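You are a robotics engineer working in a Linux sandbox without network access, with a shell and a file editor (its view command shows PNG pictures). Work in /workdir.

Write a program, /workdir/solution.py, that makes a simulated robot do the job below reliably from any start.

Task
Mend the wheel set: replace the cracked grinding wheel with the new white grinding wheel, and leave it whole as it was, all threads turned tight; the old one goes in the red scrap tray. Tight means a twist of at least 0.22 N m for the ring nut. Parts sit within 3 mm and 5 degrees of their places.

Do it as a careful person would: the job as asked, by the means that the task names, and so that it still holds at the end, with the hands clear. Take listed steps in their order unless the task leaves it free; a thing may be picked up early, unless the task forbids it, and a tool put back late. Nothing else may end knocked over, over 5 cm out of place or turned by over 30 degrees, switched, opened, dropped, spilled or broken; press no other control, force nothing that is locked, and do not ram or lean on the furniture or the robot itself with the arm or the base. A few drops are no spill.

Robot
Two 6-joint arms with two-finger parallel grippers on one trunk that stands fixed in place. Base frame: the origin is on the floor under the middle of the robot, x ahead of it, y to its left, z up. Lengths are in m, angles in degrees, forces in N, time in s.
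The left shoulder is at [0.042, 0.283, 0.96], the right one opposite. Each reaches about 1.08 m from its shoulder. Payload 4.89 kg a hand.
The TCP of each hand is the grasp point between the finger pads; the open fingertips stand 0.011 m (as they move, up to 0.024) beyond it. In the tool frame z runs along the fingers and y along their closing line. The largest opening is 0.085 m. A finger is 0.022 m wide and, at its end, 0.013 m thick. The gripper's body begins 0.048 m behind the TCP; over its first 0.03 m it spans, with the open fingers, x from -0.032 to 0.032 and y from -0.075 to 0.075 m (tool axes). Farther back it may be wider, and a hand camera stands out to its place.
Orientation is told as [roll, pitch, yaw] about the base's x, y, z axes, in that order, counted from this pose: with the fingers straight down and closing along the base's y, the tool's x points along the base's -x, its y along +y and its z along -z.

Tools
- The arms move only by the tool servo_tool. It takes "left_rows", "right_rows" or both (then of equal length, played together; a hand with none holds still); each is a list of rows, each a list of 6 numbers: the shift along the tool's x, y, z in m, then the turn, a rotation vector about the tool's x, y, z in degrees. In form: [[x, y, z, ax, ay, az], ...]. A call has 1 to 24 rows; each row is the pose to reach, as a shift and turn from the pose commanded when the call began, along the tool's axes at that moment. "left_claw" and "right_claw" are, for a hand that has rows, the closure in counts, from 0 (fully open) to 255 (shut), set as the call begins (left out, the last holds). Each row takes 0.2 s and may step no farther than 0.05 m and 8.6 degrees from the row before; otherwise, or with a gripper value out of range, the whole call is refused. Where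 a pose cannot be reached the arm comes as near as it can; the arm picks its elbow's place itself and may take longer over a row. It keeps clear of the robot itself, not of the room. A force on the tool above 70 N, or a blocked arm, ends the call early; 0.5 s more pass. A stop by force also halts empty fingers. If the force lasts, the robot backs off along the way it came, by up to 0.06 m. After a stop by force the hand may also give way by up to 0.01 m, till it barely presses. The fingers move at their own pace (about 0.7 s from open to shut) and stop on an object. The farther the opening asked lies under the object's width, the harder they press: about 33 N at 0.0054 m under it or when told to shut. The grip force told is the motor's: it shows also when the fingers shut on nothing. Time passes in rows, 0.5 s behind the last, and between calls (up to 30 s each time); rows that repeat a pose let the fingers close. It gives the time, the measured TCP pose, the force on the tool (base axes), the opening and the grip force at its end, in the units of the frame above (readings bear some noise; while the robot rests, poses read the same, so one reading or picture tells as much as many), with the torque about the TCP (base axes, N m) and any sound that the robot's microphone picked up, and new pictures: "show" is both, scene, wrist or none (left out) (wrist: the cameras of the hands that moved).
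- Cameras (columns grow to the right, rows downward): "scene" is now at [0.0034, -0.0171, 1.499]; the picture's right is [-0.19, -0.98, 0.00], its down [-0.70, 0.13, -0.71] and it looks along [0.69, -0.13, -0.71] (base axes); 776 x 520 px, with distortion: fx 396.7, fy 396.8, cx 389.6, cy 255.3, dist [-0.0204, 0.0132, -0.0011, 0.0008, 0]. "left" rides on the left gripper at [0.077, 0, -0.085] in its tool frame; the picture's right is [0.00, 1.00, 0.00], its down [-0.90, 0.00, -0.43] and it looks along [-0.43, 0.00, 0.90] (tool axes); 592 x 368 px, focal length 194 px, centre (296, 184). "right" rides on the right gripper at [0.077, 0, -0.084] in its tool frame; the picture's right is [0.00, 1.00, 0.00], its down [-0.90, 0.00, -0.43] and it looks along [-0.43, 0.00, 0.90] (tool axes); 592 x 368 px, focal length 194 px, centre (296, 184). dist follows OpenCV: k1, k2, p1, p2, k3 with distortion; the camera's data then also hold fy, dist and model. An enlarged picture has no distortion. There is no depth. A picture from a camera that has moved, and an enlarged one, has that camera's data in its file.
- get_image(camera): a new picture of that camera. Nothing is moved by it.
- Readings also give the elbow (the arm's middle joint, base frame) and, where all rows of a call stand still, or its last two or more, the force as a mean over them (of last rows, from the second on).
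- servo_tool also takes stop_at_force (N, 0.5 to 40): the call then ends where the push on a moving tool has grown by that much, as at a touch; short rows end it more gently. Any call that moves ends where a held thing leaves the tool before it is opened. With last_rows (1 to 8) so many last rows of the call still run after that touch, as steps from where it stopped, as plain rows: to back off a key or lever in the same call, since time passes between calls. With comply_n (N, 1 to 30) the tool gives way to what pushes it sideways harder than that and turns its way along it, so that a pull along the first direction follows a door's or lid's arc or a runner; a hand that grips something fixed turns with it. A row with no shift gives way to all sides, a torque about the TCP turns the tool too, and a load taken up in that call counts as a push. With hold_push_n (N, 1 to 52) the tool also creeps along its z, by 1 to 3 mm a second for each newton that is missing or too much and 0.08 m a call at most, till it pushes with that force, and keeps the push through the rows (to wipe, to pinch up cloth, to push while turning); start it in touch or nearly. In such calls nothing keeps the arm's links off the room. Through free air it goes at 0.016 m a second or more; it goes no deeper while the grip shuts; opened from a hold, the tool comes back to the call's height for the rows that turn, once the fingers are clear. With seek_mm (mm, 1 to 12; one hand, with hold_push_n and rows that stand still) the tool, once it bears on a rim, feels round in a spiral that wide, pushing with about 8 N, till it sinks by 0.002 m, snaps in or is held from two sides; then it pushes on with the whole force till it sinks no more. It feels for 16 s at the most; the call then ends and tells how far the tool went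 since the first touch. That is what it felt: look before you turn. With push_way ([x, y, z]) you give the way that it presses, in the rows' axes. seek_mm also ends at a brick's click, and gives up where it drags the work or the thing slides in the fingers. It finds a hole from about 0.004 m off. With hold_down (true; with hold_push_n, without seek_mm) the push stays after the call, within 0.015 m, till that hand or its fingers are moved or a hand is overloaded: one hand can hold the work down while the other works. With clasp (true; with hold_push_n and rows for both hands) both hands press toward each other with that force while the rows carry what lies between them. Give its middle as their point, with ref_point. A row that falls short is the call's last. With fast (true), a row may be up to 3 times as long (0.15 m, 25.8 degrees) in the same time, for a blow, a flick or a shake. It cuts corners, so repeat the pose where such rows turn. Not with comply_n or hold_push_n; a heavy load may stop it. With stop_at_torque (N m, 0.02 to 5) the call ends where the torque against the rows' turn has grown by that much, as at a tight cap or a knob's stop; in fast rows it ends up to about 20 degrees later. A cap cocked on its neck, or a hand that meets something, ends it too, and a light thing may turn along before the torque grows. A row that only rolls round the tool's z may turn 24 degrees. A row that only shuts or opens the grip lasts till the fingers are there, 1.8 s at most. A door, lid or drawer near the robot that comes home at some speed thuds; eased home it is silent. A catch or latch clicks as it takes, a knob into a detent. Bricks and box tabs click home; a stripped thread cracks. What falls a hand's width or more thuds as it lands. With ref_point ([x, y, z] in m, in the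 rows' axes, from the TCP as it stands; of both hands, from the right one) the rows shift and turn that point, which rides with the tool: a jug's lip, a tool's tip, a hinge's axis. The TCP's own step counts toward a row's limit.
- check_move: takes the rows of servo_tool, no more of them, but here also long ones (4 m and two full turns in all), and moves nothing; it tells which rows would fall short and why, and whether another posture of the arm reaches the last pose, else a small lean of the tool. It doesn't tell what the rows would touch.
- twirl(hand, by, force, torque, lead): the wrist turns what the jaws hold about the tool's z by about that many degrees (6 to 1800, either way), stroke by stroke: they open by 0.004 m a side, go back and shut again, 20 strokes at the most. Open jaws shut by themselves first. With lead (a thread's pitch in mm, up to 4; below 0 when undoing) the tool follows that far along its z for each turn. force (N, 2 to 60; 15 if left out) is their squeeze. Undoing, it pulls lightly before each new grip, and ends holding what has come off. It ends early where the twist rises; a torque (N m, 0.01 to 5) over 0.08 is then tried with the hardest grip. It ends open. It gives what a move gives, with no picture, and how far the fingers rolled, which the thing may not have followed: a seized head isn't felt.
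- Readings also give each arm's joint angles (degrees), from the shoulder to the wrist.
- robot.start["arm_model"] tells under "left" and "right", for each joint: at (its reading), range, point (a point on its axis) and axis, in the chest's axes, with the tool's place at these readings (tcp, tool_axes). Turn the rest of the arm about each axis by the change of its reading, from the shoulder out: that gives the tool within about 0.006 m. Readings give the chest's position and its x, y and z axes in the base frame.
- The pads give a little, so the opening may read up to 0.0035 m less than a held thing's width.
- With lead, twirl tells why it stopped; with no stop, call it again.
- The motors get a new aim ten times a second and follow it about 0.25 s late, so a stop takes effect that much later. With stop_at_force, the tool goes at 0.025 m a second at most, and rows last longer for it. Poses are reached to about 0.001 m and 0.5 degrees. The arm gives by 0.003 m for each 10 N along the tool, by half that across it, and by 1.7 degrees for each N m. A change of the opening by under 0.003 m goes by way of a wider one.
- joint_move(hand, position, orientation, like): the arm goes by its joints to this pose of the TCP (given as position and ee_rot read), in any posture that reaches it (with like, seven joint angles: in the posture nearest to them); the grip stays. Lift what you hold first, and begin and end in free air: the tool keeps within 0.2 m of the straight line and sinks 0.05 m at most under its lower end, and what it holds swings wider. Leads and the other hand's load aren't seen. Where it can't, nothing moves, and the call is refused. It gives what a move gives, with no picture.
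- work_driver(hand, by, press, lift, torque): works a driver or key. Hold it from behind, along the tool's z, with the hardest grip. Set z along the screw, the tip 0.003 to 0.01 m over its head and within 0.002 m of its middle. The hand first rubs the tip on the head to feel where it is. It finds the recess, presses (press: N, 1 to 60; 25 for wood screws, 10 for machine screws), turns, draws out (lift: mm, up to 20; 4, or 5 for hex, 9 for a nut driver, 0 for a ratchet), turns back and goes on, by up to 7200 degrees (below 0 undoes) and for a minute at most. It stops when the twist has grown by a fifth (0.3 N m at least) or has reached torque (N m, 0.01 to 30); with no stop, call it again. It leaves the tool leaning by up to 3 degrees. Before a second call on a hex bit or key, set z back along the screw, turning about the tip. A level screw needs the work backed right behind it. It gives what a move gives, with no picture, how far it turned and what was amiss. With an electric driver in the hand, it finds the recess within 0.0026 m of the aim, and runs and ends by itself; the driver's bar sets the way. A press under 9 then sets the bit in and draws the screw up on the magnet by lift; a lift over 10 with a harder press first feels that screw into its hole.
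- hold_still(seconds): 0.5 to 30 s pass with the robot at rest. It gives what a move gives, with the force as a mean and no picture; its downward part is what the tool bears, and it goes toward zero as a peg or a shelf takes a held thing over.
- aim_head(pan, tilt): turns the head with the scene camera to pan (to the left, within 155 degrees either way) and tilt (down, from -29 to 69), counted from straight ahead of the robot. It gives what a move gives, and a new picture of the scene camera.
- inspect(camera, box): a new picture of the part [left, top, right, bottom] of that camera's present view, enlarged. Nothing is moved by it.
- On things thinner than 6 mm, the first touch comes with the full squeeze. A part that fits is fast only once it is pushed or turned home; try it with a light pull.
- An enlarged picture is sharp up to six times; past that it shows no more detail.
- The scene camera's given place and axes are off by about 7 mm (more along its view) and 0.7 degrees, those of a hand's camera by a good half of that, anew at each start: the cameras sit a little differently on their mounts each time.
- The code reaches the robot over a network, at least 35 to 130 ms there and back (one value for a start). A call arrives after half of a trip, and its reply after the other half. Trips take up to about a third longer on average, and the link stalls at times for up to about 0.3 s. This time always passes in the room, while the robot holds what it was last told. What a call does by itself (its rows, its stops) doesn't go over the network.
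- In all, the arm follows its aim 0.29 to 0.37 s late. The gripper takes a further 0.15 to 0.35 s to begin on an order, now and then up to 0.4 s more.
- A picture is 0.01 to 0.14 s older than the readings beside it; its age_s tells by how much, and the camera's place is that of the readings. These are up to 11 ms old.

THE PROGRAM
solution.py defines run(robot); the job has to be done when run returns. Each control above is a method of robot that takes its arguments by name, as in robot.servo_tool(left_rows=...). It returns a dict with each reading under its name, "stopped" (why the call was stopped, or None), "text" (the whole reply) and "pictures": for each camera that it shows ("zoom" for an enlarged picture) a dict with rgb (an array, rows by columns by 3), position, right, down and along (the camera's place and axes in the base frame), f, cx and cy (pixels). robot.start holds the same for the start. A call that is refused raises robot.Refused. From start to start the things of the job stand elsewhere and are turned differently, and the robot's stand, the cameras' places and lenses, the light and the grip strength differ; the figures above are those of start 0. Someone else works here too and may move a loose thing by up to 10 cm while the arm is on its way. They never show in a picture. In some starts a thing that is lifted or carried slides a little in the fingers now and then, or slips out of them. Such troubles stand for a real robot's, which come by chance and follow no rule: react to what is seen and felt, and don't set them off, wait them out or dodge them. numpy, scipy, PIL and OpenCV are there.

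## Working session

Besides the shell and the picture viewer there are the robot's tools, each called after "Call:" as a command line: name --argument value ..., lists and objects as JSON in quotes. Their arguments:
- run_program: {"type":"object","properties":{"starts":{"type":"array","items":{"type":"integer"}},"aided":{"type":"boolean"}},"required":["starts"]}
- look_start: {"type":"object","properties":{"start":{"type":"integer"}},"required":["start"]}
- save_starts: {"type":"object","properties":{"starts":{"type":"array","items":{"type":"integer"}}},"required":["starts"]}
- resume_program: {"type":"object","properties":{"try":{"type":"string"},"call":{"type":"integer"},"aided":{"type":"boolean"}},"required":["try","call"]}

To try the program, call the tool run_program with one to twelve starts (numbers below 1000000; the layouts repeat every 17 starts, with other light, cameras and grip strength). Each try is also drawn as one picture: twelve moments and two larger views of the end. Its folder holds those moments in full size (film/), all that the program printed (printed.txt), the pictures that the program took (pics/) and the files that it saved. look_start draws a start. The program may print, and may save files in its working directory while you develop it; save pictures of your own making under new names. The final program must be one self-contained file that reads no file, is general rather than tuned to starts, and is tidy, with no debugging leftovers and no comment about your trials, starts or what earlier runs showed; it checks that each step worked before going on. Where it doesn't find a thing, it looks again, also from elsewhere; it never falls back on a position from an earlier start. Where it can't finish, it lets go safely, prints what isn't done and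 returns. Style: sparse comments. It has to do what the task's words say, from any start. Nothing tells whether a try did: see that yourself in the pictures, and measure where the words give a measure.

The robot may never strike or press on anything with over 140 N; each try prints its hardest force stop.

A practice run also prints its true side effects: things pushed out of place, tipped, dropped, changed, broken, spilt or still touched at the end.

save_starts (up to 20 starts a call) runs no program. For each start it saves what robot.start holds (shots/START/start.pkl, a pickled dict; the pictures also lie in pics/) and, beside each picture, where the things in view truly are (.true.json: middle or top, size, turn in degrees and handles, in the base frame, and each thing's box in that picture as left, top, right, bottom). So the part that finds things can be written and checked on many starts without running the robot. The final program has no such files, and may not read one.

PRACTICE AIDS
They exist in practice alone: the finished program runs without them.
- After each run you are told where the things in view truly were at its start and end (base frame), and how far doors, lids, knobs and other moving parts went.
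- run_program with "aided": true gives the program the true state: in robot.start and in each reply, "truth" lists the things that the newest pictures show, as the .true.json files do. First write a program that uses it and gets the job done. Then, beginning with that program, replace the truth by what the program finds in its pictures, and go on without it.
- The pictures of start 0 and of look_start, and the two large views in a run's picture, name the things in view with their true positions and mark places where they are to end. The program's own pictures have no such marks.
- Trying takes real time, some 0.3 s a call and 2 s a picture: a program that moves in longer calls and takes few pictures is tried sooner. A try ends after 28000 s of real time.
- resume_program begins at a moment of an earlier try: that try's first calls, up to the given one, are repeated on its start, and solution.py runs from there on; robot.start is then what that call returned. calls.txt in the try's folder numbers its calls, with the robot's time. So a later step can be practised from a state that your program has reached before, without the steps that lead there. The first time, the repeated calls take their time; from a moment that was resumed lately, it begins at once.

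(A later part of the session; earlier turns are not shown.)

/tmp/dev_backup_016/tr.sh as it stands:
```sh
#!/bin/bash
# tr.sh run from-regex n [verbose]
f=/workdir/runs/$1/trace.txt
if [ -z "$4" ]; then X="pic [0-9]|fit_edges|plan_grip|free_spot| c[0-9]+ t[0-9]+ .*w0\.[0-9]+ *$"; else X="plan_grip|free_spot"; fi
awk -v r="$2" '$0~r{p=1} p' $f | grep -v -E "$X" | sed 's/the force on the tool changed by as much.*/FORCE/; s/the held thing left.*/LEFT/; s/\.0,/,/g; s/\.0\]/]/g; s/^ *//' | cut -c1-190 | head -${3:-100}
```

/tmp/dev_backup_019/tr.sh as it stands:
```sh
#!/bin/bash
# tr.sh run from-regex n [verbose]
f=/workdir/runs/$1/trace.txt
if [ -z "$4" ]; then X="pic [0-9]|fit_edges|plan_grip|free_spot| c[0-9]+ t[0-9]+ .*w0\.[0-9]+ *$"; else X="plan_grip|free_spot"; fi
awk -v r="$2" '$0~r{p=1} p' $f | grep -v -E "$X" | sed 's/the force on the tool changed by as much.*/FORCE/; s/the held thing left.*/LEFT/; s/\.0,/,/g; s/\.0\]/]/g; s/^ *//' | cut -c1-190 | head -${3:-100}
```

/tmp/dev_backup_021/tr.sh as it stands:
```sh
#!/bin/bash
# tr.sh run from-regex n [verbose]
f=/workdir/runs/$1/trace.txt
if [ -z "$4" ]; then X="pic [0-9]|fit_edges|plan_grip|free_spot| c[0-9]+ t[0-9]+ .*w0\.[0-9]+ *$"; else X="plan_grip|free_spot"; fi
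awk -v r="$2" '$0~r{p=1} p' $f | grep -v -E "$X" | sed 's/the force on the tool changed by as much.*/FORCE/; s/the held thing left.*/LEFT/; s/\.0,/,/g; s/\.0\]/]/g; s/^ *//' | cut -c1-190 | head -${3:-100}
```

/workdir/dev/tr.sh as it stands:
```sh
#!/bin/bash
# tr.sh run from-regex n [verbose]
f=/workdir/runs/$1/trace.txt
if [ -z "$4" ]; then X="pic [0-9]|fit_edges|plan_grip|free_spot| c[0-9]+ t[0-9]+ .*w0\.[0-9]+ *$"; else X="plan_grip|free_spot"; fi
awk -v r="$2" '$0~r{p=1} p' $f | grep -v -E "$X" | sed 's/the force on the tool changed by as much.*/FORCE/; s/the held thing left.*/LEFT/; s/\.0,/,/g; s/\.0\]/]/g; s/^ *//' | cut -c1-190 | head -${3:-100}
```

Call:
run_program --starts '[45,64,65,66,67,68,69,70,71,72,73,74]' --aided true

```text
start 45: the program ran to its end; ended at 1016 s after 460 calls; force stops 0; side effects: none; picture: runs/027_start45/film.png
truly, at the start (base frame, m): wheel hub middle [0.718, -0.07, 0.791], turned -90.0 degrees; white grinding wheel middle [0.718, -0.31, 0.767], turned -90.0 degrees; wheel flange middle [0.718, -0.07, 0.793], turned -90.0 degrees; spacer ring middle [0.718, -0.07, 0.805], turned -90.0 degrees; ring nut middle [0.718, -0.07, 0.819], turned -90.0 degrees; cracked grinding wheel middle [0.718, -0.07, 0.779], turned -90.0 degrees; wheel scrap top [0.718, 0.19, 0.724], turned -90.0 degrees; red scrap tray middle [0.718, 0.19, 0.735], turned -90.0 degrees
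truly, at the end (base frame, m): wheel hub middle [0.718, -0.07, 0.791], turned -93.0 degrees; white grinding wheel middle [0.718, -0.07, 0.779], turned -93.0 degrees; wheel flange middle [0.718, -0.07, 0.793], turned -178.0 degrees; spacer ring middle [0.718, -0.07, 0.805], turned -17.0 degrees; ring nut middle [0.718, -0.07, 0.819], turned -26.0 degrees; cracked grinding wheel middle [0.713, 0.188, 0.731], turned -88.0 degrees; wheel scrap top [0.718, 0.19, 0.724], turned -90.0 degrees; red scrap tray middle [0.718, 0.19, 0.735], turned -90.0 degrees
The spacer ring has slipped from the grip.
The flange has slipped from the grip.
The flange has slipped from the grip.
The spacer ring has slipped from the grip.
The white wheel is on, the ring nut is tight and the cracked wheel is in the tray.
calls 460 pics 80 time 1015.5

start 64: the program ran to its end; ended at 1597 s after 507 calls; force stops 0; side effects: none; picture: runs/027_start64/film.png
truly, at the start (base frame, m): wheel hub middle [0.868, 0.03, 0.791], turned -90.0 degrees; white grinding wheel middle [0.868, -0.21, 0.767], turned -90.0 degrees; wheel flange middle [0.868, 0.03, 0.793], turned -90.0 degrees; spacer ring middle [0.868, 0.03, 0.805], turned -90.0 degrees; ring nut middle [0.868, 0.03, 0.819], turned -90.0 degrees; cracked grinding wheel middle [0.868, 0.03, 0.779], turned -90.0 degrees; wheel scrap top [0.868, 0.29, 0.724], turned -90.0 degrees; red scrap tray middle [0.868, 0.29, 0.735], turned -90.0 degrees
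truly, at the end (base frame, m): wheel hub middle [0.868, 0.03, 0.791], turned -87.0 degrees; white grinding wheel middle [0.868, -0.21, 0.767], turned -90.0 degrees; wheel flange middle [0.868, 0.03, 0.793], turned -87.0 degrees; spacer ring middle [0.868, 0.03, 0.805], turned -87.0 degrees; ring nut middle [0.844, -0.015, 0.739], turned -114.0 degrees; cracked grinding wheel middle [0.868, 0.03, 0.779], turned -87.0 degrees; wheel scrap top [0.868, 0.29, 0.724], turned -90.0 degrees
The ring nut has slipped from the grip.
The ring nut has slipped from the grip.
The ring nut is not where it was seen.
The ring nut is not where it was seen.
Stopped: zero-size array to reduction operation minimum which has no identity. Not done: take off the ring nut, take off the spacer ring, take off the flange, scrap the cracked wheel, fit the white wheel, fit the flange, fit the spacer ring, screw on the ring nut, check the tray.
calls 507 pics 198 time 1597.3

start 65: the program ran to its end; ended at 902 s after 420 calls; force stops 0; side effects: none; picture: runs/027_start65/film.png
truly, at the start (base frame, m): wheel hub middle [0.768, 0.03, 0.791], turned -90.0 degrees; white grinding wheel middle [0.768, -0.21, 0.767], turned -90.0 degrees; wheel flange middle [0.768, 0.03, 0.793], turned -90.0 degrees; spacer ring middle [0.768, 0.03, 0.805], turned -90.0 degrees; ring nut middle [0.768, 0.03, 0.819], turned -90.0 degrees; cracked grinding wheel middle [0.768, 0.03, 0.779], turned -90.0 degrees; wheel scrap top [0.768, 0.29, 0.724], turned -90.0 degrees; red scrap tray middle [0.768, 0.29, 0.735], turned -90.0 degrees
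truly, at the end (base frame, m): wheel hub middle [0.768, 0.03, 0.791], turned -93.0 degrees; white grinding wheel middle [0.768, 0.03, 0.779], turned -111.0 degrees; wheel flange middle [0.768, 0.03, 0.793], turned -90.0 degrees; spacer ring middle [0.768, 0.03, 0.805], turned -138.0 degrees; ring nut middle [0.768, 0.03, 0.819], turned -29.0 degrees; cracked grinding wheel middle [0.759, 0.287, 0.731], turned -85.0 degrees; wheel scrap top [0.768, 0.29, 0.724], turned -90.0 degrees; red scrap tray middle [0.768, 0.29, 0.735], turned -90.0 degrees
The spacer ring has slipped from the grip.
The cracked wheel has slipped from the grip.
The white wheel has slipped from the grip.
The white wheel is on, the ring nut is tight and the cracked wheel is in the tray.
calls 420 pics 73 time 901.6

start 66: the program ran to its end; ended at 1168 s after 496 calls; force stops 0; side effects: none; picture: runs/027_start66/film.png
truly, at the start (base frame, m): wheel hub middle [0.768, -0.02, 0.791], turned -90.0 degrees; white grinding wheel middle [0.768, -0.26, 0.767], turned -90.0 degrees; wheel flange middle [0.768, -0.02, 0.793], turned -90.0 degrees; spacer ring middle [0.768, -0.02, 0.805], turned -90.0 degrees; ring nut middle [0.768, -0.02, 0.819], turned -90.0 degrees; cracked grinding wheel middle [0.768, -0.02, 0.779], turned -90.0 degrees; wheel scrap top [0.768, 0.24, 0.724], turned -90.0 degrees; red scrap tray middle [0.768, 0.24, 0.735], turned -90.0 degrees
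truly, at the end (base frame, m): wheel hub middle [0.768, -0.02, 0.791], turned -93.0 degrees; white grinding wheel middle [0.768, -0.02, 0.779], turned -93.0 degrees; wheel flange middle [0.768, -0.02, 0.793], turned -93.0 degrees; spacer ring middle [0.768, -0.02, 0.805], turned -89.0 degrees; ring nut middle [0.768, -0.02, 0.819], turned -134.0 degrees; cracked grinding wheel middle [0.761, 0.238, 0.731], turned -84.0 degrees; wheel scrap top [0.768, 0.24, 0.724], turned -90.0 degrees; red scrap tray middle [0.768, 0.24, 0.735], turned -90.0 degrees
The flange has slipped from the grip.
The ring nut has slipped from the grip.
The ring nut has slipped from the grip.
The white wheel is on, the ring nut is tight and the cracked wheel is in the tray.
calls 496 pics 94 time 1167.7

start 67: the program ran to its end; ended at 858 s after 377 calls; force stops 0; side effects: none; picture: runs/027_start67/film.png
truly, at the start (base frame, m): wheel hub middle [0.868, -0.07, 0.791], turned -90.0 degrees; white grinding wheel middle [0.868, -0.31, 0.767], turned -90.0 degrees; wheel flange middle [0.868, -0.07, 0.793], turned -90.0 degrees; spacer ring middle [0.868, -0.07, 0.805], turned -90.0 degrees; ring nut middle [0.868, -0.07, 0.819], turned -90.0 degrees; cracked grinding wheel middle [0.868, -0.07, 0.779], turned -90.0 degrees; wheel scrap top [0.868, 0.19, 0.724], turned -90.0 degrees
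truly, at the end (base frame, m): wheel hub middle [0.868, -0.07, 0.791], turned -90.0 degrees; white grinding wheel middle [0.868, -0.31, 0.767], turned -90.0 degrees; wheel flange middle [0.739, -0.361, 0.726], turned -26.0 degrees; spacer ring middle [0.701, -0.286, 0.725], turned -45.0 degrees; ring nut middle [0.718, -0.148, 0.727], turned 137.0 degrees; cracked grinding wheel middle [0.718, -0.046, 0.727], turned -88.0 degrees; wheel scrap top [0.868, 0.19, 0.724], turned -90.0 degrees
The spacer ring has slipped from the grip.
The flange has slipped from the grip.
Stopped: the cracked wheel is not in the tray. Not done: scrap the cracked wheel, fit the white wheel, fit the flange, fit the spacer ring, screw on the ring nut, check the tray.
calls 377 pics 91 time 857.9

start 68: the program ran to its end; ended at 996 s after 440 calls; force stops 0; side effects: none; picture: runs/027_start68/film.png
truly, at the start (base frame, m): wheel hub middle [0.818, -0.07, 0.791], turned -90.0 degrees; white grinding wheel middle [0.818, -0.31, 0.767], turned -90.0 degrees; wheel flange middle [0.818, -0.07, 0.793], turned -90.0 degrees; spacer ring middle [0.818, -0.07, 0.805], turned -90.0 degrees; ring nut middle [0.818, -0.07, 0.819], turned -90.0 degrees; cracked grinding wheel middle [0.818, -0.07, 0.779], turned -90.0 degrees; wheel scrap top [0.818, 0.19, 0.724], turned -90.0 degrees
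truly, at the end (base frame, m): wheel hub middle [0.818, -0.07, 0.791], turned -93.0 degrees; white grinding wheel middle [0.818, -0.07, 0.779], turned -92.0 degrees; wheel flange middle [0.818, -0.07, 0.793], turned -168.0 degrees; spacer ring middle [0.818, -0.07, 0.805], turned -90.0 degrees; ring nut middle [0.818, -0.07, 0.819], turned 30.0 degrees; cracked grinding wheel middle [0.815, 0.19, 0.731], turned -90.0 degrees; wheel scrap top [0.818, 0.19, 0.724], turned -90.0 degrees
The ring nut has slipped from the grip.
The flange has slipped from the grip.
The flange has slipped from the grip.
The white wheel is on, the ring nut is tight and the cracked wheel is in the tray.
calls 440 pics 81 time 995.5

start 69: the program ran to its end; ended at 1036 s after 483 calls; force stops 0; side effects: none; picture: runs/027_start69/film.png
truly, at the start (base frame, m): wheel hub middle [0.718, 0.08, 0.791], turned -90.0 degrees; white grinding wheel middle [0.718, -0.16, 0.767], turned -90.0 degrees; wheel flange middle [0.718, 0.08, 0.793], turned -90.0 degrees; spacer ring middle [0.718, 0.08, 0.805], turned -90.0 degrees; ring nut middle [0.718, 0.08, 0.819], turned -90.0 degrees; cracked grinding wheel middle [0.718, 0.08, 0.779], turned -90.0 degrees; wheel scrap top [0.718, 0.34, 0.724], turned -90.0 degrees; red scrap tray middle [0.718, 0.34, 0.735], turned -90.0 degrees
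truly, at the end (base frame, m): wheel hub middle [0.718, 0.08, 0.791], turned -93.0 degrees; white grinding wheel middle [0.718, 0.08, 0.779], turned -90.0 degrees; wheel flange middle [0.718, 0.08, 0.793], turned -90.0 degrees; spacer ring middle [0.718, 0.08, 0.805], turned -90.0 degrees; ring nut middle [0.718, 0.08, 0.819], turned -152.0 degrees; cracked grinding wheel middle [0.719, 0.342, 0.731], turned -94.0 degrees; wheel scrap top [0.718, 0.339, 0.724], turned -90.0 degrees; red scrap tray middle [0.718, 0.339, 0.735], turned -90.0 degrees
The cracked wheel has slipped from the grip.
The cracked wheel has slipped from the grip.
The white wheel has slipped from the grip.
The white wheel is on, the ring nut is tight and the cracked wheel is in the tray.
calls 483 pics 78 time 1036.0

start 70: the program ran to its end; ended at 1011 s after 489 calls; force stops 0; side effects: none; picture: runs/027_start70/film.png
truly, at the start (base frame, m): wheel hub middle [0.818, -0.02, 0.791], turned -90.0 degrees; white grinding wheel middle [0.818, -0.26, 0.767], turned -90.0 degrees; wheel flange middle [0.818, -0.02, 0.793], turned -90.0 degrees; spacer ring middle [0.818, -0.02, 0.805], turned -90.0 degrees; ring nut middle [0.818, -0.02, 0.819], turned -90.0 degrees; cracked grinding wheel middle [0.818, -0.02, 0.779], turned -90.0 degrees; wheel scrap top [0.818, 0.24, 0.724], turned -90.0 degrees; red scrap tray middle [0.818, 0.24, 0.735], turned -90.0 degrees
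truly, at the end (base frame, m): wheel hub middle [0.818, -0.02, 0.791], turned -93.0 degrees; white grinding wheel middle [0.818, -0.02, 0.779], turned -93.0 degrees; wheel flange middle [0.818, -0.02, 0.793], turned -88.0 degrees; spacer ring middle [0.818, -0.02, 0.805], turned 152.0 degrees; ring nut middle [0.818, -0.02, 0.819], turned -29.0 degrees; cracked grinding wheel middle [0.819, 0.238, 0.731], turned -86.0 degrees; wheel scrap top [0.818, 0.24, 0.724], turned -90.0 degrees
The spacer ring has slipped from the grip.
The spacer ring has slipped from the grip.
The cracked wheel has slipped from the grip.
The cracked wheel is not where it was seen.
The cracked wheel has slipped from the grip.
The white wheel is on, the ring nut is tight and the cracked wheel is in the tray.
calls 489 pics 82 time 1011.2

start 71: the program ran to its end; ended at 986 s after 430 calls; force stops 0; side effects: none; picture: runs/027_start71/film.png
truly, at the start (base frame, m): wheel hub middle [0.868, -0.07, 0.791], turned -90.0 degrees; white grinding wheel middle [0.868, -0.31, 0.767], turned -90.0 degrees; wheel flange middle [0.868, -0.07, 0.793], turned -90.0 degrees; spacer ring middle [0.868, -0.07, 0.805], turned -90.0 degrees; ring nut middle [0.868, -0.07, 0.819], turned -90.0 degrees; cracked grinding wheel middle [0.868, -0.07, 0.779], turned -90.0 degrees; wheel scrap top [0.868, 0.19, 0.724], turned -90.0 degrees
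truly, at the end (base frame, m): wheel hub middle [0.868, -0.07, 0.791], turned -93.0 degrees; white grinding wheel middle [0.868, -0.07, 0.779], turned -93.0 degrees; wheel flange middle [0.868, -0.07, 0.793], turned -19.0 degrees; spacer ring middle [0.868, -0.07, 0.805], turned -121.0 degrees; ring nut middle [0.868, -0.07, 0.819], turned -31.0 degrees; cracked grinding wheel middle [0.868, 0.188, 0.731], turned -88.0 degrees; wheel scrap top [0.868, 0.19, 0.724], turned -90.0 degrees
The spacer ring has slipped from the grip.
The spacer ring has slipped from the grip.
The flange has slipped from the grip.
The flange has slipped from the grip.
The white wheel is on, the ring nut is tight and the cracked wheel is in the tray.
calls 430 pics 76 time 985.7

start 72: the program ran to its end; ended at 851 s after 361 calls; force stops 0; side effects: none; picture: runs/027_start72/film.png
truly, at the start (base frame, m): wheel hub middle [0.718, -0.02, 0.791], turned -90.0 degrees; white grinding wheel middle [0.718, -0.26, 0.767], turned -90.0 degrees; wheel flange middle [0.718, -0.02, 0.793], turned -90.0 degrees; spacer ring middle [0.718, -0.02, 0.805], turned -90.0 degrees; ring nut middle [0.718, -0.02, 0.819], turned -90.0 degrees; cracked grinding wheel middle [0.718, -0.02, 0.779], turned -90.0 degrees; wheel scrap top [0.718, 0.24, 0.724], turned -90.0 degrees; red scrap tray middle [0.718, 0.24, 0.735], turned -90.0 degrees
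truly, at the end (base frame, m): 
The ring nut has slipped from the grip.
The cracked wheel has slipped from the grip.
Stopped: the white wheel is not on the hub. Not done: fit the white wheel, fit the flange, fit the spacer ring, screw on the ring nut, check the tray.
calls 361 pics 83 time 850.9

start 73: the program ran to its end; ended at 877 s after 395 calls; force stops 0; side effects: none; picture: runs/027_start73/film.png
truly, at the start (base frame, m): wheel hub middle [0.768, -0.12, 0.791], turned -90.0 degrees; white grinding wheel middle [0.768, -0.36, 0.767], turned -90.0 degrees; wheel flange middle [0.768, -0.12, 0.793], turned -90.0 degrees; spacer ring middle [0.768, -0.12, 0.805], turned -90.0 degrees; ring nut middle [0.768, -0.12, 0.819], turned -90.0 degrees; cracked grinding wheel middle [0.768, -0.12, 0.779], turned -90.0 degrees; wheel scrap top [0.768, 0.14, 0.724], turned -90.0 degrees; red scrap tray middle [0.768, 0.14, 0.735], turned -90.0 degrees
truly, at the end (base frame, m): wheel hub middle [0.768, -0.12, 0.791], turned -93.0 degrees; white grinding wheel middle [0.768, -0.12, 0.779], turned -93.0 degrees; wheel flange middle [0.768, -0.12, 0.793], turned -84.0 degrees; spacer ring middle [0.768, -0.12, 0.805], turned -132.0 degrees; ring nut middle [0.768, -0.12, 0.819], turned -33.0 degrees; cracked grinding wheel middle [0.77, 0.136, 0.731], turned -95.0 degrees; wheel scrap top [0.768, 0.14, 0.724], turned -90.0 degrees
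The spacer ring has slipped from the grip.
The flange has slipped from the grip.
The cracked wheel has slipped from the grip.
The white wheel is on, the ring nut is tight and the cracked wheel is in the tray.
calls 395 pics 67 time 876.5

start 74: the program ran to its end; ended at 949 s after 424 calls; force stops 0; side effects: none; picture: runs/027_start74/film.png
truly, at the start (base frame, m): wheel hub middle [0.768, 0.08, 0.791], turned -90.0 degrees; white grinding wheel middle [0.768, -0.16, 0.767], turned -90.0 degrees; wheel flange middle [0.768, 0.08, 0.793], turned -90.0 degrees; spacer ring middle [0.768, 0.08, 0.805], turned -90.0 degrees; ring nut middle [0.768, 0.08, 0.819], turned -90.0 degrees; cracked grinding wheel middle [0.768, 0.08, 0.779], turned -90.0 degrees; wheel scrap top [0.768, 0.34, 0.724], turned -90.0 degrees; red scrap tray middle [0.768, 0.34, 0.735], turned -90.0 degrees
truly, at the end (base frame, m): wheel hub middle [0.768, 0.08, 0.791], turned -93.0 degrees; white grinding wheel middle [0.768, 0.08, 0.779], turned -105.0 degrees; wheel flange middle [0.768, 0.08, 0.793], turned -90.0 degrees; spacer ring middle [0.768, 0.08, 0.805], turned -110.0 degrees; ring nut middle [0.768, 0.08, 0.819], turned -28.0 degrees; cracked grinding wheel middle [0.764, 0.338, 0.731], turned -87.0 degrees; wheel scrap top [0.768, 0.34, 0.724], turned -90.0 degrees; red scrap tray middle [0.768, 0.34, 0.735], turned -90.0 degrees
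The spacer ring has slipped from the grip.
The cracked wheel has slipped from the grip.
The white wheel has slipped from the grip.
The white wheel is on, the ring nut is tight and the cracked wheel is in the tray.
calls 424 pics 72 time 949.4
```

```bash
cd /workdir; dev/tr.sh 027_start64 INJECT 140
```

```text
INJECT carry ring nut row 3 of 22
TRUTH ring nut [0.844, 0.005, 0.81] -99.0 44
TRUTH ring nut [0.833, 0.003, 0.806] -104.0 33
=> carry False 
=> put_down False 
find ring nut
search ring nut ([0.8345, 0.0042, 0.806] t34.4, 0.7060) err [1.5, 1.2, -0] tilt 33
search ring nut ([0.8332, 0.003, 0.8068] t25.7, 0.6266) err [0.2, 0, 0.8] tilt 33
=> find [0.8339, 0.0037, 0.8064] t33.2 err [0.9, 0.7, 0.4] tilt 33 [0.8339, 0.0037, 0.8064] t33.2
pick ring nut left
still_there ring nut left
nudge ring nut ([0.8339, 0.0037, 0.8064] t33.2, 0.8660) err [0.9, 0.7, 0.4] tilt 33
=> still_there True 
=> pick True 
put_down ring nut (left) [0.7228, -0.1249, 0.7272] t0.0 0
carry ring nut (left) [0.7228, -0.1249, 0.7272] t0.0 0
TRUTH ring nut [0.833, 0.004, 0.828] -104.0 33
TRUTH ring nut [0.796, -0.039, 0.802] -109.0 33
INJECT carry ring nut row 5 of 17
TRUTH ring nut [0.844, -0.015, 0.739] -114.0 0
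=> carry False 
=> put_down False 
find ring nut
search ring nut ([0.9113, -0.0288, 0.8002] t61.1, 0.3578) err [67.3, -13.8, 61.2] tilt 0
search ring nut ([0.8581, 0.0199, 0.8378] t32.5, 0.3434) err [14.1, 34.9, 98.8] tilt 0
search ring nut ([0.9978, -0.0371, 0.745] t90, 0.3378) err [153.8, -22.1, 6] tilt 0
search ring nut ([0.8826, 0.0939, 0.7631] t89.8, 0.2900) err [38.6, 108.9, 24.1] tilt 0
search ring nut ([0.9173, -0.0419, 0.8095] t38.5, 0.5870) err [73.3, -26.9, 70.5] tilt 0
search ring nut ([0.9958, -0.0401, 0.744] t90, 0.4078) err [151.8, -25.1, 5] tilt 0
search ring nut ([0.9978, -0.032, 0.7439] t90, 0.2943) err [153.8, -17, 4.9] tilt 0
search ring nut ([0.8321, -0.1579, 0.7707] t21.9, 0.3229) err [-11.9, -142.9, 31.7] tilt 0
search ring nut ([0.8372, -0.1589, 0.7662] t16.4, 0.2972) err [-6.8, -143.9, 27.2] tilt 0
search ring nut ([0.8721, 0.0095, 0.8366] t63.9, 0.3100) err [28.1, 24.5, 97.6] tilt 0
search ring nut ([0.8618, 0.0355, 0.8396] t41.6, 0.2784) err [17.8, 50.5, 100.6] tilt 0
search ring nut ([0.8978, 0.0692, 0.796] t41.6, 0.4476) err [53.8, 84.2, 57] tilt 0
search ring nut ([0.8871, 0.0126, 0.8073] t58.7, 0.3624) err [43.1, 27.6, 68.3] tilt 0
search ring nut ([0.9975, -0.0381, 0.7437] t90, 0.3769) err [153.5, -23.1, 4.7] tilt 0
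search ring nut ([0.9978, -0.0512, 0.7469] t90, 0.2631) err [153.8, -36.2, 7.9] tilt 0
search ring nut ([0.8692, 0.0343, 0.8153] t4.7, 0.4245) err [25.2, 49.3, 76.3] tilt 0
search ring nut ([0.8673, 0.0377, 0.8273] t18.4, 0.3787) err [23.3, 52.7, 88.3] tilt 0
search ring nut ([0.9938, -0.0475, 0.7478] t90, 0.3283) err [149.8, -32.5, 8.8] tilt 0
search ring nut ([0.8817, 0.0146, 0.7813] t27.2, 0.2590) err [37.7, 29.6, 42.3] tilt 0
search ring nut ([0.8648, 0.0034, 0.8258] t57.4, 0.3440) err [20.8, 18.4, 86.8] tilt 0
search ring nut ([0.8573, 0.0178, 0.8347] t14, 0.3041) err [13.3, 32.8, 95.7] tilt 0
search ring nut ([0.8374, -0.1528, 0.7441] t88.6, 0.3241) err [-6.6, -137.8, 5.1] tilt 0
search ring nut ([0.9978, -0.038, 0.7437] t90, 0.3875) err [153.8, -23, 4.7] tilt 0
search ring nut ([0.8795, 0.0867, 0.7589] t70.3, 0.4097) err [35.5, 101.7, 19.9] tilt 0
search ring nut ([0.8693, 0.0901, 0.7727] t69.7, 0.2950) err [25.3, 105.1, 33.7] tilt 0
search ring nut ([0.8634, 0.0363, 0.8462] t45.1, 0.3493) err [19.4, 51.3, 107.2] tilt 0
search ring nut ([0.8548, 0.0245, 0.8396] t41.9, 0.3392) err [10.8, 39.5, 100.6] tilt 0
search ring nut ([0.8448, -0.1762, 0.7433] t49.2, 0.3102) err [0.8, -161.2, 4.3] tilt 0
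search ring nut ([0.8071, -0.206, 0.7672] t4.5, 0.2832) err [-36.9, -191, 28.2] tilt 0
search ring nut ([0.8184, -0.2371, 0.76] t27.6, 0.2800) err [-25.6, -222.1, 21] tilt 0
search ring nut ([0.843, -0.0136, 0.7487] t27, 0.2614) err [-1, 1.4, 9.7] tilt 0
search ring nut ([0.9283, 0.0023, 0.7423] t34.1, 0.4190) err [84.3, 17.3, 3.3] tilt 0
search ring nut ([0.9233, 0.0185, 0.7538] t31.4, 0.2635) err [79.3, 33.5, 14.8] tilt 0
search ring nut ([0.9914, -0.038, 0.7487] t90, 0.2903) err [147.4, -23, 9.7] tilt 0
search ring nut ([0.8739, 0.039, 0.8276] t21.5, 0.2661) err [29.9, 54, 88.6] tilt 0
search ring nut ([0.8145, -0.2241, 0.7603] t25.1, 0.2850) err [-29.5, -209.1, 21.3] tilt 0
search ring nut ([0.8405, -0.2619, 0.7667] t8.9, 0.2925) err [-3.5, -246.9, 27.7] tilt 0
search ring nut ([0.8289, -0.1753, 0.7646] t22.8, 0.2776) err [-15.1, -160.3, 25.6] tilt 0
search ring nut ([0.8261, -0.1778, 0.767] t5, 0.2532) err [-17.9, -162.8, 28] tilt 0
=> find [0.9978, -0.038, 0.7437] t90.0 err [153.8, -23, 4.7] tilt 0 [0.9978, -0.038, 0.7437] t90.0
pick ring nut right
still_there ring nut right
nudge ring nut ([0.9858, -0.0299, 0.7437] t90, 0.0862) err [141.8, -14.9, 4.7] tilt 0
=> still_there False 
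=> pick False 
find ring nut
search ring nut ([0.8575, 0.0313, 0.8186] t66.7, 0.3757) err [13.5, 46.3, 79.6] tilt 0
search ring nut ([0.841, -0.1568, 0.7658] t11, 0.2998) err [-3, -141.8, 26.8] tilt 0
search ring nut ([0.9939, -0.0362, 0.7455] t90, 0.3556) err [149.9, -21.2, 6.5] tilt 0
search ring nut ([0.8269, -0.014, 0.7855] t22.8, 0.3034) err [-17.1, 1, 46.5] tilt 0
search ring nut ([0.7723, -0.19, 0.763] t86.9, 0.5032) err [-71.7, -175, 24] tilt 0
search ring nut ([0.8144, -0.1767, 0.771] t23.9, 0.3020) err [-29.6, -161.7, 32] tilt 0
search ring nut ([0.8226, -0.1791, 0.7573] t26.9, 0.2715) err [-21.4, -164.1, 18.3] tilt 0
search ring nut ([0.8419, -0.0148, 0.739] t3, 0.3461) err [-2.1, 0.2, -0] tilt 0
search ring nut ([0.8435, -0.0141, 0.7379] t0.7, 0.3071) err [-0.5, 0.9, -1.1] tilt 0
search ring nut ([0.8772, 0.0966, 0.7683] t79.5, 0.3259) err [33.2, 111.6, 29.3] tilt 0
search ring nut ([0.8665, 0.0306, 0.8367] t37.4, 0.2908) err [22.5, 45.6, 97.7] tilt 0
search ring nut ([0.8886, 0.0443, 0.8066] t60.9, 0.5146) err [44.6, 59.3, 67.6] tilt 0
search ring nut ([0.8779, 0.0221, 0.818] t28.4, 0.4113) err [33.9, 37.1, 79] tilt 0
search ring nut ([0.9978, -0.0408, 0.7437] t90, 0.3382) err [153.8, -25.8, 4.7] tilt 0
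search ring nut ([0.8851, 0.0971, 0.7614] t82.4, 0.2913) err [41.1, 112.1, 22.4] tilt 0
search ring nut ([0.871, 0.0445, 0.8406] t31.9, 0.4574) err [27, 59.5, 101.6] tilt 0
search ring nut ([0.8667, 0.0424, 0.8295] t19.2, 0.3656) err [22.7, 57.4, 90.5] tilt 0
search ring nut ([0.8825, 0.0395, 0.7914] t34.4, 0.2838) err [38.5, 54.5, 52.4] tilt 0
search ring nut ([0.9978, -0.0355, 0.7448] t90, 0.3768) err [153.8, -20.5, 5.8] tilt 0
search ring nut ([0.995, -0.0307, 0.7485] t90, 0.3684) err [151, -15.7, 9.5] tilt 0
search ring nut ([0.8266, 0.0004, 0.7785] t4.2, 0.2912) err [-17.4, 15.4, 39.5] tilt 0
search ring nut ([0.6528, -0.1388, 0.7437] t90, 0.3567) err [-191.2, -123.8, 4.7] tilt 0
search ring nut ([0.8701, 0.0285, 0.8324] t38.9, 0.3084) err [26.1, 43.5, 93.4] tilt 0
search ring nut ([0.8838, 0.0835, 0.7558] t64.7, 0.4129) err [39.8, 98.5, 16.8] tilt 0
search ring nut ([0.9978, 0.1686, 0.7637] t78.1, 0.2903) err [153.8, 183.6, 24.7] tilt 0
search ring nut ([0.8717, 0.0429, 0.8354] t42.4, 0.4589) err [27.7, 57.9, 96.4] tilt 0
search ring nut ([0.8698, 0.0344, 0.8161] t5.3, 0.4275) err [25.8, 49.4, 77.1] tilt 0
search ring nut ([0.8091, -0.1945, 0.7679] t12.5, 0.3014) err [-34.9, -179.5, 28.9] tilt 0
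search ring nut ([0.8367, -0.164, 0.7602] t21.6, 0.2789) err [-7.3, -149, 21.2] tilt 0
search ring nut ([0.8441, -0.0157, 0.7361] t8.4, 0.3181) err [0.1, -0.7, -2.9] tilt 0
search ring nut ([0.8447, -0.011, 0.7415] t20.2, 0.3099) err [0.7, 4, 2.5] tilt 0
search ring nut ([0.9346, -0.0096, 0.7382] t30.8, 0.4075) err [90.6, 5.4, -0.8] tilt 0
search ring nut ([0.9344, -0.0092, 0.7382] t31.2, 0.2734) err [90.4, 5.8, -0.8] tilt 0
search ring nut ([0.8692, -0.253, 0.7779] t37.3, 0.4483) err [25.2, -238, 38.9] tilt 0
search ring nut ([0.8277, -0.1652, 0.7655] t15.9, 0.3203) err [-16.3, -150.2, 26.5] tilt 0
search ring nut ([0.8611, -0.2665, 0.7469] t22.8, 0.2798) err [17.1, -251.5, 7.9] tilt 0
search ring nut ([0.8491, -0.2657, 0.766] t4.9, 0.2937) err [5.1, -250.7, 27] tilt 0
search ring nut ([0.89, -0.1642, 0.7828] t34, 0.3236) err [46, -149.2, 43.8] tilt 0
search ring nut ([0.8279, -0.2496, 0.7608] t20.4, 0.2545) err [-16.1, -234.6, 21.8] tilt 0
=> find [0.869, 0.0345, 0.8165] t3.8 err [25, 49.5, 77.5] tilt 0 [0.869, 0.0345, 0.8165] t3.8
pick ring nut left
still_there ring nut left
nudge ring nut ([0.8762, 0.0263, 0.8165] t3.8, 0.2416) err [32.2, 41.3, 77.5] tilt 0
=> still_there False 
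=> pick False 
find ring nut
search ring nut ([0.8769, 0.1001, 0.7645] t75.2, 0.3215) err [32.9, 115.1, 25.5] tilt 0
search ring nut ([0.9978, -0.0394, 0.744] t90, 0.3627) err [153.8, -24.4, 5] tilt 0
search ring nut ([0.9919, -0.0323, 0.7457] t90, 0.3879) err [147.9, -17.3, 6.7] tilt 0
search ring nut ([0.8797, 0.0375, 0.8283] t49.6, 0.3209) err [35.7, 52.5, 89.3] tilt 0
search ring nut ([0.7909, -0.2076, 0.7442] t87.9, 0.5198) err [-53.1, -192.6, 5.2] tilt 0
search ring nut ([0.821, -0.1741, 0.7648] t16.4, 0.2894) err [-23, -159.1, 25.8] tilt 0
search ring nut ([0.8356, -0.1624, 0.7627] t20.8, 0.2631) err [-8.4, -147.4, 23.7] tilt 0
search ring nut ([0.843, -0.0164, 0.7362] t9.7, 0.3178) err [-1, -1.4, -2.8] tilt 0
search ring nut ([0.8512, -0.0233, 0.7804] t10.8, 0.2998) err [7.2, -8.3, 41.4] tilt 0
search ring nut ([0.8888, 0.1012, 0.7653] t69.5, 0.3121) err [44.8, 116.2, 26.3] tilt 0
search ring nut ([0.8726, 0.0384, 0.8247] t20.7, 0.2743) err [28.6, 53.4, 85.7] tilt 0
search ring nut ([0.8792, 0.0325, 0.8182] t30.6, 0.4753) err [35.2, 47.5, 79.2] tilt 0
search ring nut ([0.8672, 0.0263, 0.8297] t27.2, 0.3832) err [23.2, 41.3, 90.7] tilt 0
search ring nut ([0.9978, -0.0391, 0.7439] t90, 0.3615) err [153.8, -24.1, 4.9] tilt 0
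search ring nut ([0.9978, -0.0518, 0.7487] t90, 0.2734) err [153.8, -36.8, 9.7] tilt 0
search ring nut ([0.8668, 0.0387, 0.8367] t31.2, 0.4547) err [22.8, 53.7, 97.7] tilt 0
search ring nut ([0.8656, 0.0408, 0.8283] t19.2, 0.3502) err [21.6, 55.8, 89.3] tilt 0
search ring nut ([0.9978, -0.0401, 0.7442] t90, 0.3535) err [153.8, -25.1, 5.2] tilt 0
search ring nut ([0.8809, 0.0129, 0.7814] t21.7, 0.2611) err [36.9, 27.9, 42.4] tilt 0
search ring nut ([0.8595, 0.0256, 0.8274] t81.4, 0.3385) err [15.5, 40.6, 88.4] tilt 0
search ring nut ([0.8255, 0.0011, 0.7812] t12.7, 0.2982) err [-18.5, 16.1, 42.2] tilt 0
search ring nut ([0.6533, -0.0047, 0.7445] t90, 0.3536) err [-190.7, 10.3, 5.5] tilt 0
search ring nut ([0.8716, 0.0341, 0.8241] t30.3, 0.2922) err [27.6, 49.1, 85.1] tilt 0
search ring nut ([0.8666, 0.0906, 0.7751] t70.5, 0.4112) err [22.6, 105.6, 36.1] tilt 0
search ring nut ([0.8662, 0.0853, 0.7666] t63.1, 0.3139) err [22.2, 100.3, 27.6] tilt 0
```

```bash
cd /workdir; dev/tr.sh 027_start67 scrap_wheel 110
```

```text
scrap_wheel 
find_tray 
search scrap tray ([0.8676, 0.1871, 0.7342] t0, 0.8472) err [-0.4, -2.9, -0.8] tilt 0
=> find_tray [0.8676, 0.1871, 0.7342] t0.0 err [-0.4, -2.9, -0.8] tilt 0
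find cracked wheel
search cracked wheel ([0.8675, -0.0708, 0.7783] t0, 0.5995) err [-0.5, -0.8, -0.7] tilt 0
=> find [0.8672, -0.0713, 0.7791] t0.2 err [-0.8, -1.3, 0.1] tilt 0 [0.8672, -0.0713, 0.7791] t0.2
clasp cracked wheel
still_there cracked wheel right
nudge cracked wheel ([0.8673, -0.0707, 0.7791] t0.2, 0.5720) err [-0.7, -0.7, 0.1] tilt 0
=> still_there True 
balance 
=> balance True 
TRUTH cracked grinding wheel [0.868, -0.071, 0.781] -88.0 0
balance 
=> balance True 
=> clasp True 
put_down cracked wheel (left, right) [0.7175, -0.0458, 0.7273] t0.0 None
carry cracked wheel (left, right) [0.7175, -0.0458, 0.7273] t0.0 None
TRUTH cracked grinding wheel [0.868, -0.071, 0.836] -88.0 0
TRUTH cracked grinding wheel [0.719, -0.045, 0.747] -88.0 0
=> carry True 
TRUTH cracked grinding wheel [0.718, -0.046, 0.727] -88.0 0
c173 t402 l [0.7187, 0.0372, 0.7434] y90 F[1, 3, -1] Tz0.01 g0 w0.0595 r [0.7181, -0.1289, 0.7432] y-90 F[-1, -4, 0] Tz0.07 g1 w0.0594 in row 12 (right hand): FORCE
=> put_down True 
find_tray 
search scrap tray ([0.8677, 0.1869, 0.7342] t0, 0.8476) err [-0.3, -3.1, -0.8] tilt 0
=> find_tray [0.8677, 0.1869, 0.7342] t0.0 err [-0.3, -3.1, -0.8] tilt 0
find cracked wheel
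search cracked wheel ([0.7174, -0.0465, 0.7278] t0, 0.6196) err [-0.6, -0.5, 0.8] tilt 0
=> find [0.7175, -0.0466, 0.7273] t0.0 err [-0.5, -0.6, 0.3] tilt 0 [0.7175, -0.0466, 0.7273] t0.0
pick cracked wheel left
still_there cracked wheel left
nudge cracked wheel ([0.7188, -0.0454, 0.7273] t0, 0.5635) err [0.8, 0.6, 0.3] tilt 0
=> still_there True 
c192 t446 l [0.7178, -0.0895, 0.7495] y0 F[0, 2, 2] Tz0.01 g0 w0.0749 in row 7 (left hand): FORCE
=> pick False 
find_tray 
search scrap tray ([0.8664, 0.187, 0.7352] t0, 0.8478) err [-1.6, -3, 0.2] tilt 0
=> find_tray [0.8664, 0.187, 0.7352] t0.0 err [-1.6, -3, 0.2] tilt 0
find cracked wheel
search cracked wheel ([0.7175, -0.0467, 0.7273] t0, 0.6194) err [-0.5, -0.7, 0.3] tilt 0
=> find [0.7174, -0.0467, 0.7273] t0.0 err [-0.6, -0.7, 0.3] tilt 0 [0.7174, -0.0467, 0.7273] t0.0
pick cracked wheel left
still_there cracked wheel left
nudge cracked wheel ([0.7188, -0.045, 0.7273] t0, 0.5630) err [0.8, 1, 0.3] tilt 0
=> still_there True 
c210 t486 l [0.7179, -0.0903, 0.7493] y0 F[-1, 0, 3] Tz-0.01 g0 w0.0749 in row 7 (left hand): FORCE
=> pick False 
find_tray 
search scrap tray ([0.8671, 0.1867, 0.7347] t0, 0.8475) err [-0.9, -3.3, -0.3] tilt 0
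=> find_tray [0.8671, 0.1867, 0.7347] t0.0 err [-0.9, -3.3, -0.3] tilt 0
find cracked wheel
search cracked wheel ([0.7176, -0.0468, 0.7272] t0, 0.6139) err [-0.4, -0.8, 0.2] tilt 0
=> find [0.7175, -0.0467, 0.7273] t0.0 err [-0.5, -0.7, 0.3] tilt 0 [0.7175, -0.0467, 0.7273] t0.0
pick cracked wheel left
still_there cracked wheel left
nudge cracked wheel ([0.7189, -0.0452, 0.7273] t0, 0.5603) err [0.9, 0.8, 0.3] tilt 0
=> still_there True 
c228 t527 l [0.7171, -0.0909, 0.7492] y0 F[-2, 2, 4] Tz-0.03 g0 w0.0749 in row 8 (left hand): FORCE
=> pick False 
find_tray 
search scrap tray ([0.867, 0.1874, 0.7347] t0, 0.8472) err [-1, -2.6, -0.3] tilt 0
=> find_tray [0.867, 0.1874, 0.7347] t0.0 err [-1, -2.6, -0.3] tilt 0
find cracked wheel
search cracked wheel ([0.7177, -0.0467, 0.7271] t0, 0.6173) err [-0.3, -0.7, 0.1] tilt 0
=> find [0.7175, -0.0467, 0.7273] t0.0 err [-0.5, -0.7, 0.3] tilt 0 [0.7175, -0.0467, 0.7273] t0.0
pick cracked wheel left
still_there cracked wheel left
nudge cracked wheel ([0.7186, -0.0451, 0.7273] t0, 0.5601) err [0.6, 0.9, 0.3] tilt 0
=> still_there True 
c246 t567 l [0.7186, -0.0899, 0.749] y0 F[1, -1, 2] Tz0.06 g0 w0.0749 in row 7 (left hand): FORCE
=> pick False 
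find_tray 
search scrap tray ([0.868, 0.187, 0.7338] t0, 0.8478) err [-0, -3, -1.2] tilt 0
=> find_tray [0.868, 0.187, 0.7338] t0.0 err [-0, -3, -1.2] tilt 0
find cracked wheel
search cracked wheel ([0.7174, -0.0468, 0.7275] t0, 0.6179) err [-0.6, -0.8, 0.5] tilt 0
=> find [0.7175, -0.0468, 0.7273] t0.0 err [-0.5, -0.8, 0.3] tilt 0 [0.7175, -0.0468, 0.7273] t0.0
pick cracked wheel left
still_there cracked wheel left
nudge cracked wheel ([0.719, -0.0451, 0.7273] t0, 0.5601) err [1, 0.9, 0.3] tilt 0
=> still_there True 
c265 t609 l [0.7179, -0.0904, 0.7493] y0 F[1, 1, 1] Tz0.03 g0 w0.0749 in row 7 (left hand): FORCE
=> pick False 
find_tray 
search scrap tray ([0.8677, 0.1869, 0.7342] t0, 0.8478) err [-0.3, -3.1, -0.8] tilt 0
=> find_tray [0.8677, 0.1869, 0.7342] t0.0 err [-0.3, -3.1, -0.8] tilt 0
find cracked wheel
search cracked wheel ([0.7177, -0.0467, 0.7275] t0, 0.6166) err [-0.3, -0.7, 0.5] tilt 0
=> find [0.7178, -0.0468, 0.7273] t0.0 err [-0.2, -0.8, 0.3] tilt 0 [0.7178, -0.0468, 0.7273] t0.0
pick cracked wheel left
still_there cracked wheel left
nudge cracked wheel ([0.7188, -0.0453, 0.7273] t0, 0.5595) err [0.8, 0.7, 0.3] tilt 0
=> still_there True 
c282 t648 l [0.7191, -0.0892, 0.7491] y0 F[-0, 1, 2] Tz0.00 g0 w0.0749 in row 7 (left hand): FORCE
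=> pick False 
find_tray 
search scrap tray ([0.8662, 0.1869, 0.7353] t0, 0.8474) err [-1.8, -3.1, 0.3] tilt 0
=> find_tray [0.8662, 0.1869, 0.7353] t0.0 err [-1.8, -3.1, 0.3] tilt 0
find cracked wheel
search cracked wheel ([0.7175, -0.0464, 0.7274] t0, 0.6155) err [-0.5, -0.4, 0.4] tilt 0
=> find [0.7174, -0.0466, 0.7273] t0.0 err [-0.6, -0.6, 0.3] tilt 0 [0.7174, -0.0466, 0.7273] t0.0
pick cracked wheel left
still_there cracked wheel left
nudge cracked wheel ([0.7186, -0.0453, 0.7273] t0, 0.5641) err [0.6, 0.7, 0.3] tilt 0
=> still_there True 
c299 t686 l [0.7175, -0.0913, 0.7491] y0 F[-1, 2, 3] Tz0.01 g1 w0.0749 in row 7 (left hand): FORCE
=> pick False 
find_tray 
```

```bash
cd /workdir; dev/tr.sh 027_start72 mount_wheel 90
```

```text
mount_wheel 
find white wheel
search white wheel ([0.7146, -0.2586, 0.7696] t2.8, 0.4752) err [-3.4, 0.4, 2.6] tilt 0
search white wheel ([0.7147, -0.2591, 0.7693] t2.7, 0.4746) err [-3.3, -0.1, 2.3] tilt 0
=> find [0.7171, -0.2592, 0.7679] t0.3 err [-0.9, -0.2, 0.9] tilt 0 [0.7171, -0.2592, 0.7679] t0.3
pick white wheel right
still_there white wheel right
nudge white wheel ([0.7194, -0.2601, 0.7679] t0.3, 0.3190) err [1.4, -1.1, 0.9] tilt 0
=> still_there True 
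=> pick True 
put_down white wheel (right) [0.5671, -0.0449, 0.7274] t0.0 None
carry white wheel (right) [0.5671, -0.0449, 0.7274] t0.0 None
=> carry True 
c211 t501 r [0.568, -0.0868, 0.7487] y-0 F[-0, 1, -5] Tz0.04 g32 w0.0632 in row 22 (right hand): FORCE
=> put_down True 
find white wheel
search white wheel ([0.569, -0.0444, 0.7278] t0, 0.4651) err [-149, 214.6, -39.2] tilt 0
search white wheel ([0.5691, -0.0431, 0.7279] t0, 0.4277) err [-148.9, 215.9, -39.1] tilt 0
=> find [0.5674, -0.0436, 0.7274] t0.0 err [-150.6, 215.4, -39.6] tilt 0 [0.5674, -0.0436, 0.7274] t0.0
lower_wheel 
clasp white wheel
still_there white wheel right
nudge white wheel ([0.5667, -0.0416, 0.7274] t0, 0.5484) err [-151.3, 217.4, -39.6] tilt 0
=> still_there True 
balance 
=> balance True 
balance 
=> balance True 
=> clasp True 
carry white wheel (left, right) [0.7171, -0.0199, 0.7794] t0.0
=> carry True 
align white wheel
balance 
=> balance True 
search white wheel ([0.7192, -0.0178, 0.8315] t3.1, 0.3932) err [1.2, 241.2, 64.5] tilt 0
balance 
=> balance True 
search white wheel ([0.7169, -0.0187, 0.8329] t3.5, 0.4092) err [-1.1, 240.3, 65.9] tilt 0
=> align True err [-1.1, 239.1, 69.9] tilt 0 [0.7169, -0.0199, 0.8369] t0.8
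=> lower_wheel True 
is_home white wheel
=> is_home False 
find white wheel
search white wheel ([0.7171, -0.0199, 0.7809] t0, 0.5397) err [-0.9, 239.1, 13.9] tilt 0
=> find [0.7163, -0.0202, 0.7799] t0.6 err [-1.7, 238.8, 12.9] tilt 0 [0.7163, -0.0202, 0.7799] t0.6
press_down white wheel
feel 0.7869 49.2988 20 0.0600
c253 t599 r [0.7182, -0.0202, 0.8057] y49 F[0, -2, 2] Tz0.03 g0 w0.0604 in row 20 (right hand): FORCE
=> feel 0.7864 
is_home white wheel
=> is_home False 
find white wheel
search white wheel ([0.7171, -0.0199, 0.7818] t0, 0.4977) err [-0.9, 239.1, 14.8] tilt 0
search white wheel ([0.7171, -0.0199, 0.7819] t0, 0.5151) err [-0.9, 239.1, 14.9] tilt 0
=> find [0.7165, -0.0198, 0.7798] t0.2 err [-1.5, 239.2, 12.8] tilt 0 [0.7165, -0.0198, 0.7798] t0.2
press_down white wheel
feel 0.7869 83.6650 20 0.0600
c266 t631 r [0.7178, -0.0191, 0.8058] y83 F[1, -1, 2] Tz0.02 g1 w0.0606 in row 20 (right hand): FORCE
=> feel 0.7865 
is_home white wheel
=> is_home False 
find white wheel
search white wheel ([0.7171, -0.0199, 0.7815] t0, 0.5311) err [-0.9, 239.1, 14.5] tilt 0
=> find [0.7165, -0.02, 0.7801] t0.5 err [-1.5, 239, 13.1] tilt 0 [0.7165, -0.02, 0.7801] t0.5
press_down white wheel
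feel 0.7869 55.4288 20 0.0600
c278 t658 r [0.718, -0.0203, 0.8057] y55 F[-0, 0, 2] Tz-0.04 g0 w0.0602 in row 20 (right hand): FORCE
=> feel 0.7864 
is_home white wheel
=> is_home False 
find white wheel
search white wheel ([0.7171, -0.0199, 0.7818] t0, 0.5195) err [-0.9, 239.1, 14.8] tilt 0
=> find [0.7164, -0.0202, 0.7802] t0.6 err [-1.6, 238.8, 13.2] tilt 0 [0.7164, -0.0202, 0.7802] t0.6
press_down white wheel
feel 0.7869 36.0016 20 0.0600
c289 t684 r [0.7167, -0.0197, 0.8057] y36 F[-2, 1, 2] Tz-0.03 g1 w0.0605 in row 20 (right hand): FORCE
=> feel 0.7864 
is_home white wheel
=> is_home False 
find white wheel
search white wheel ([0.7171, -0.0199, 0.7816] t0, 0.5311) err [-0.9, 239.1, 14.6] tilt 0
=> find [0.7165, -0.0203, 0.78] t0.5 err [-1.5, 238.7, 13] tilt 0 [0.7165, -0.0203, 0.78] t0.5
press_down white wheel
feel 0.7869 42.6068 20 0.0600
c300 t709 r [0.7174, -0.0198, 0.8059] y42 F[-1, 0, 3] Tz-0.03 g1 w0.0603 in row 20 (right hand): FORCE
=> feel 0.7866 
is_home white wheel
=> is_home False 
find white wheel
search white wheel ([0.7171, -0.0199, 0.7814] t0, 0.5017) err [-0.9, 239.1, 14.4] tilt 0
```

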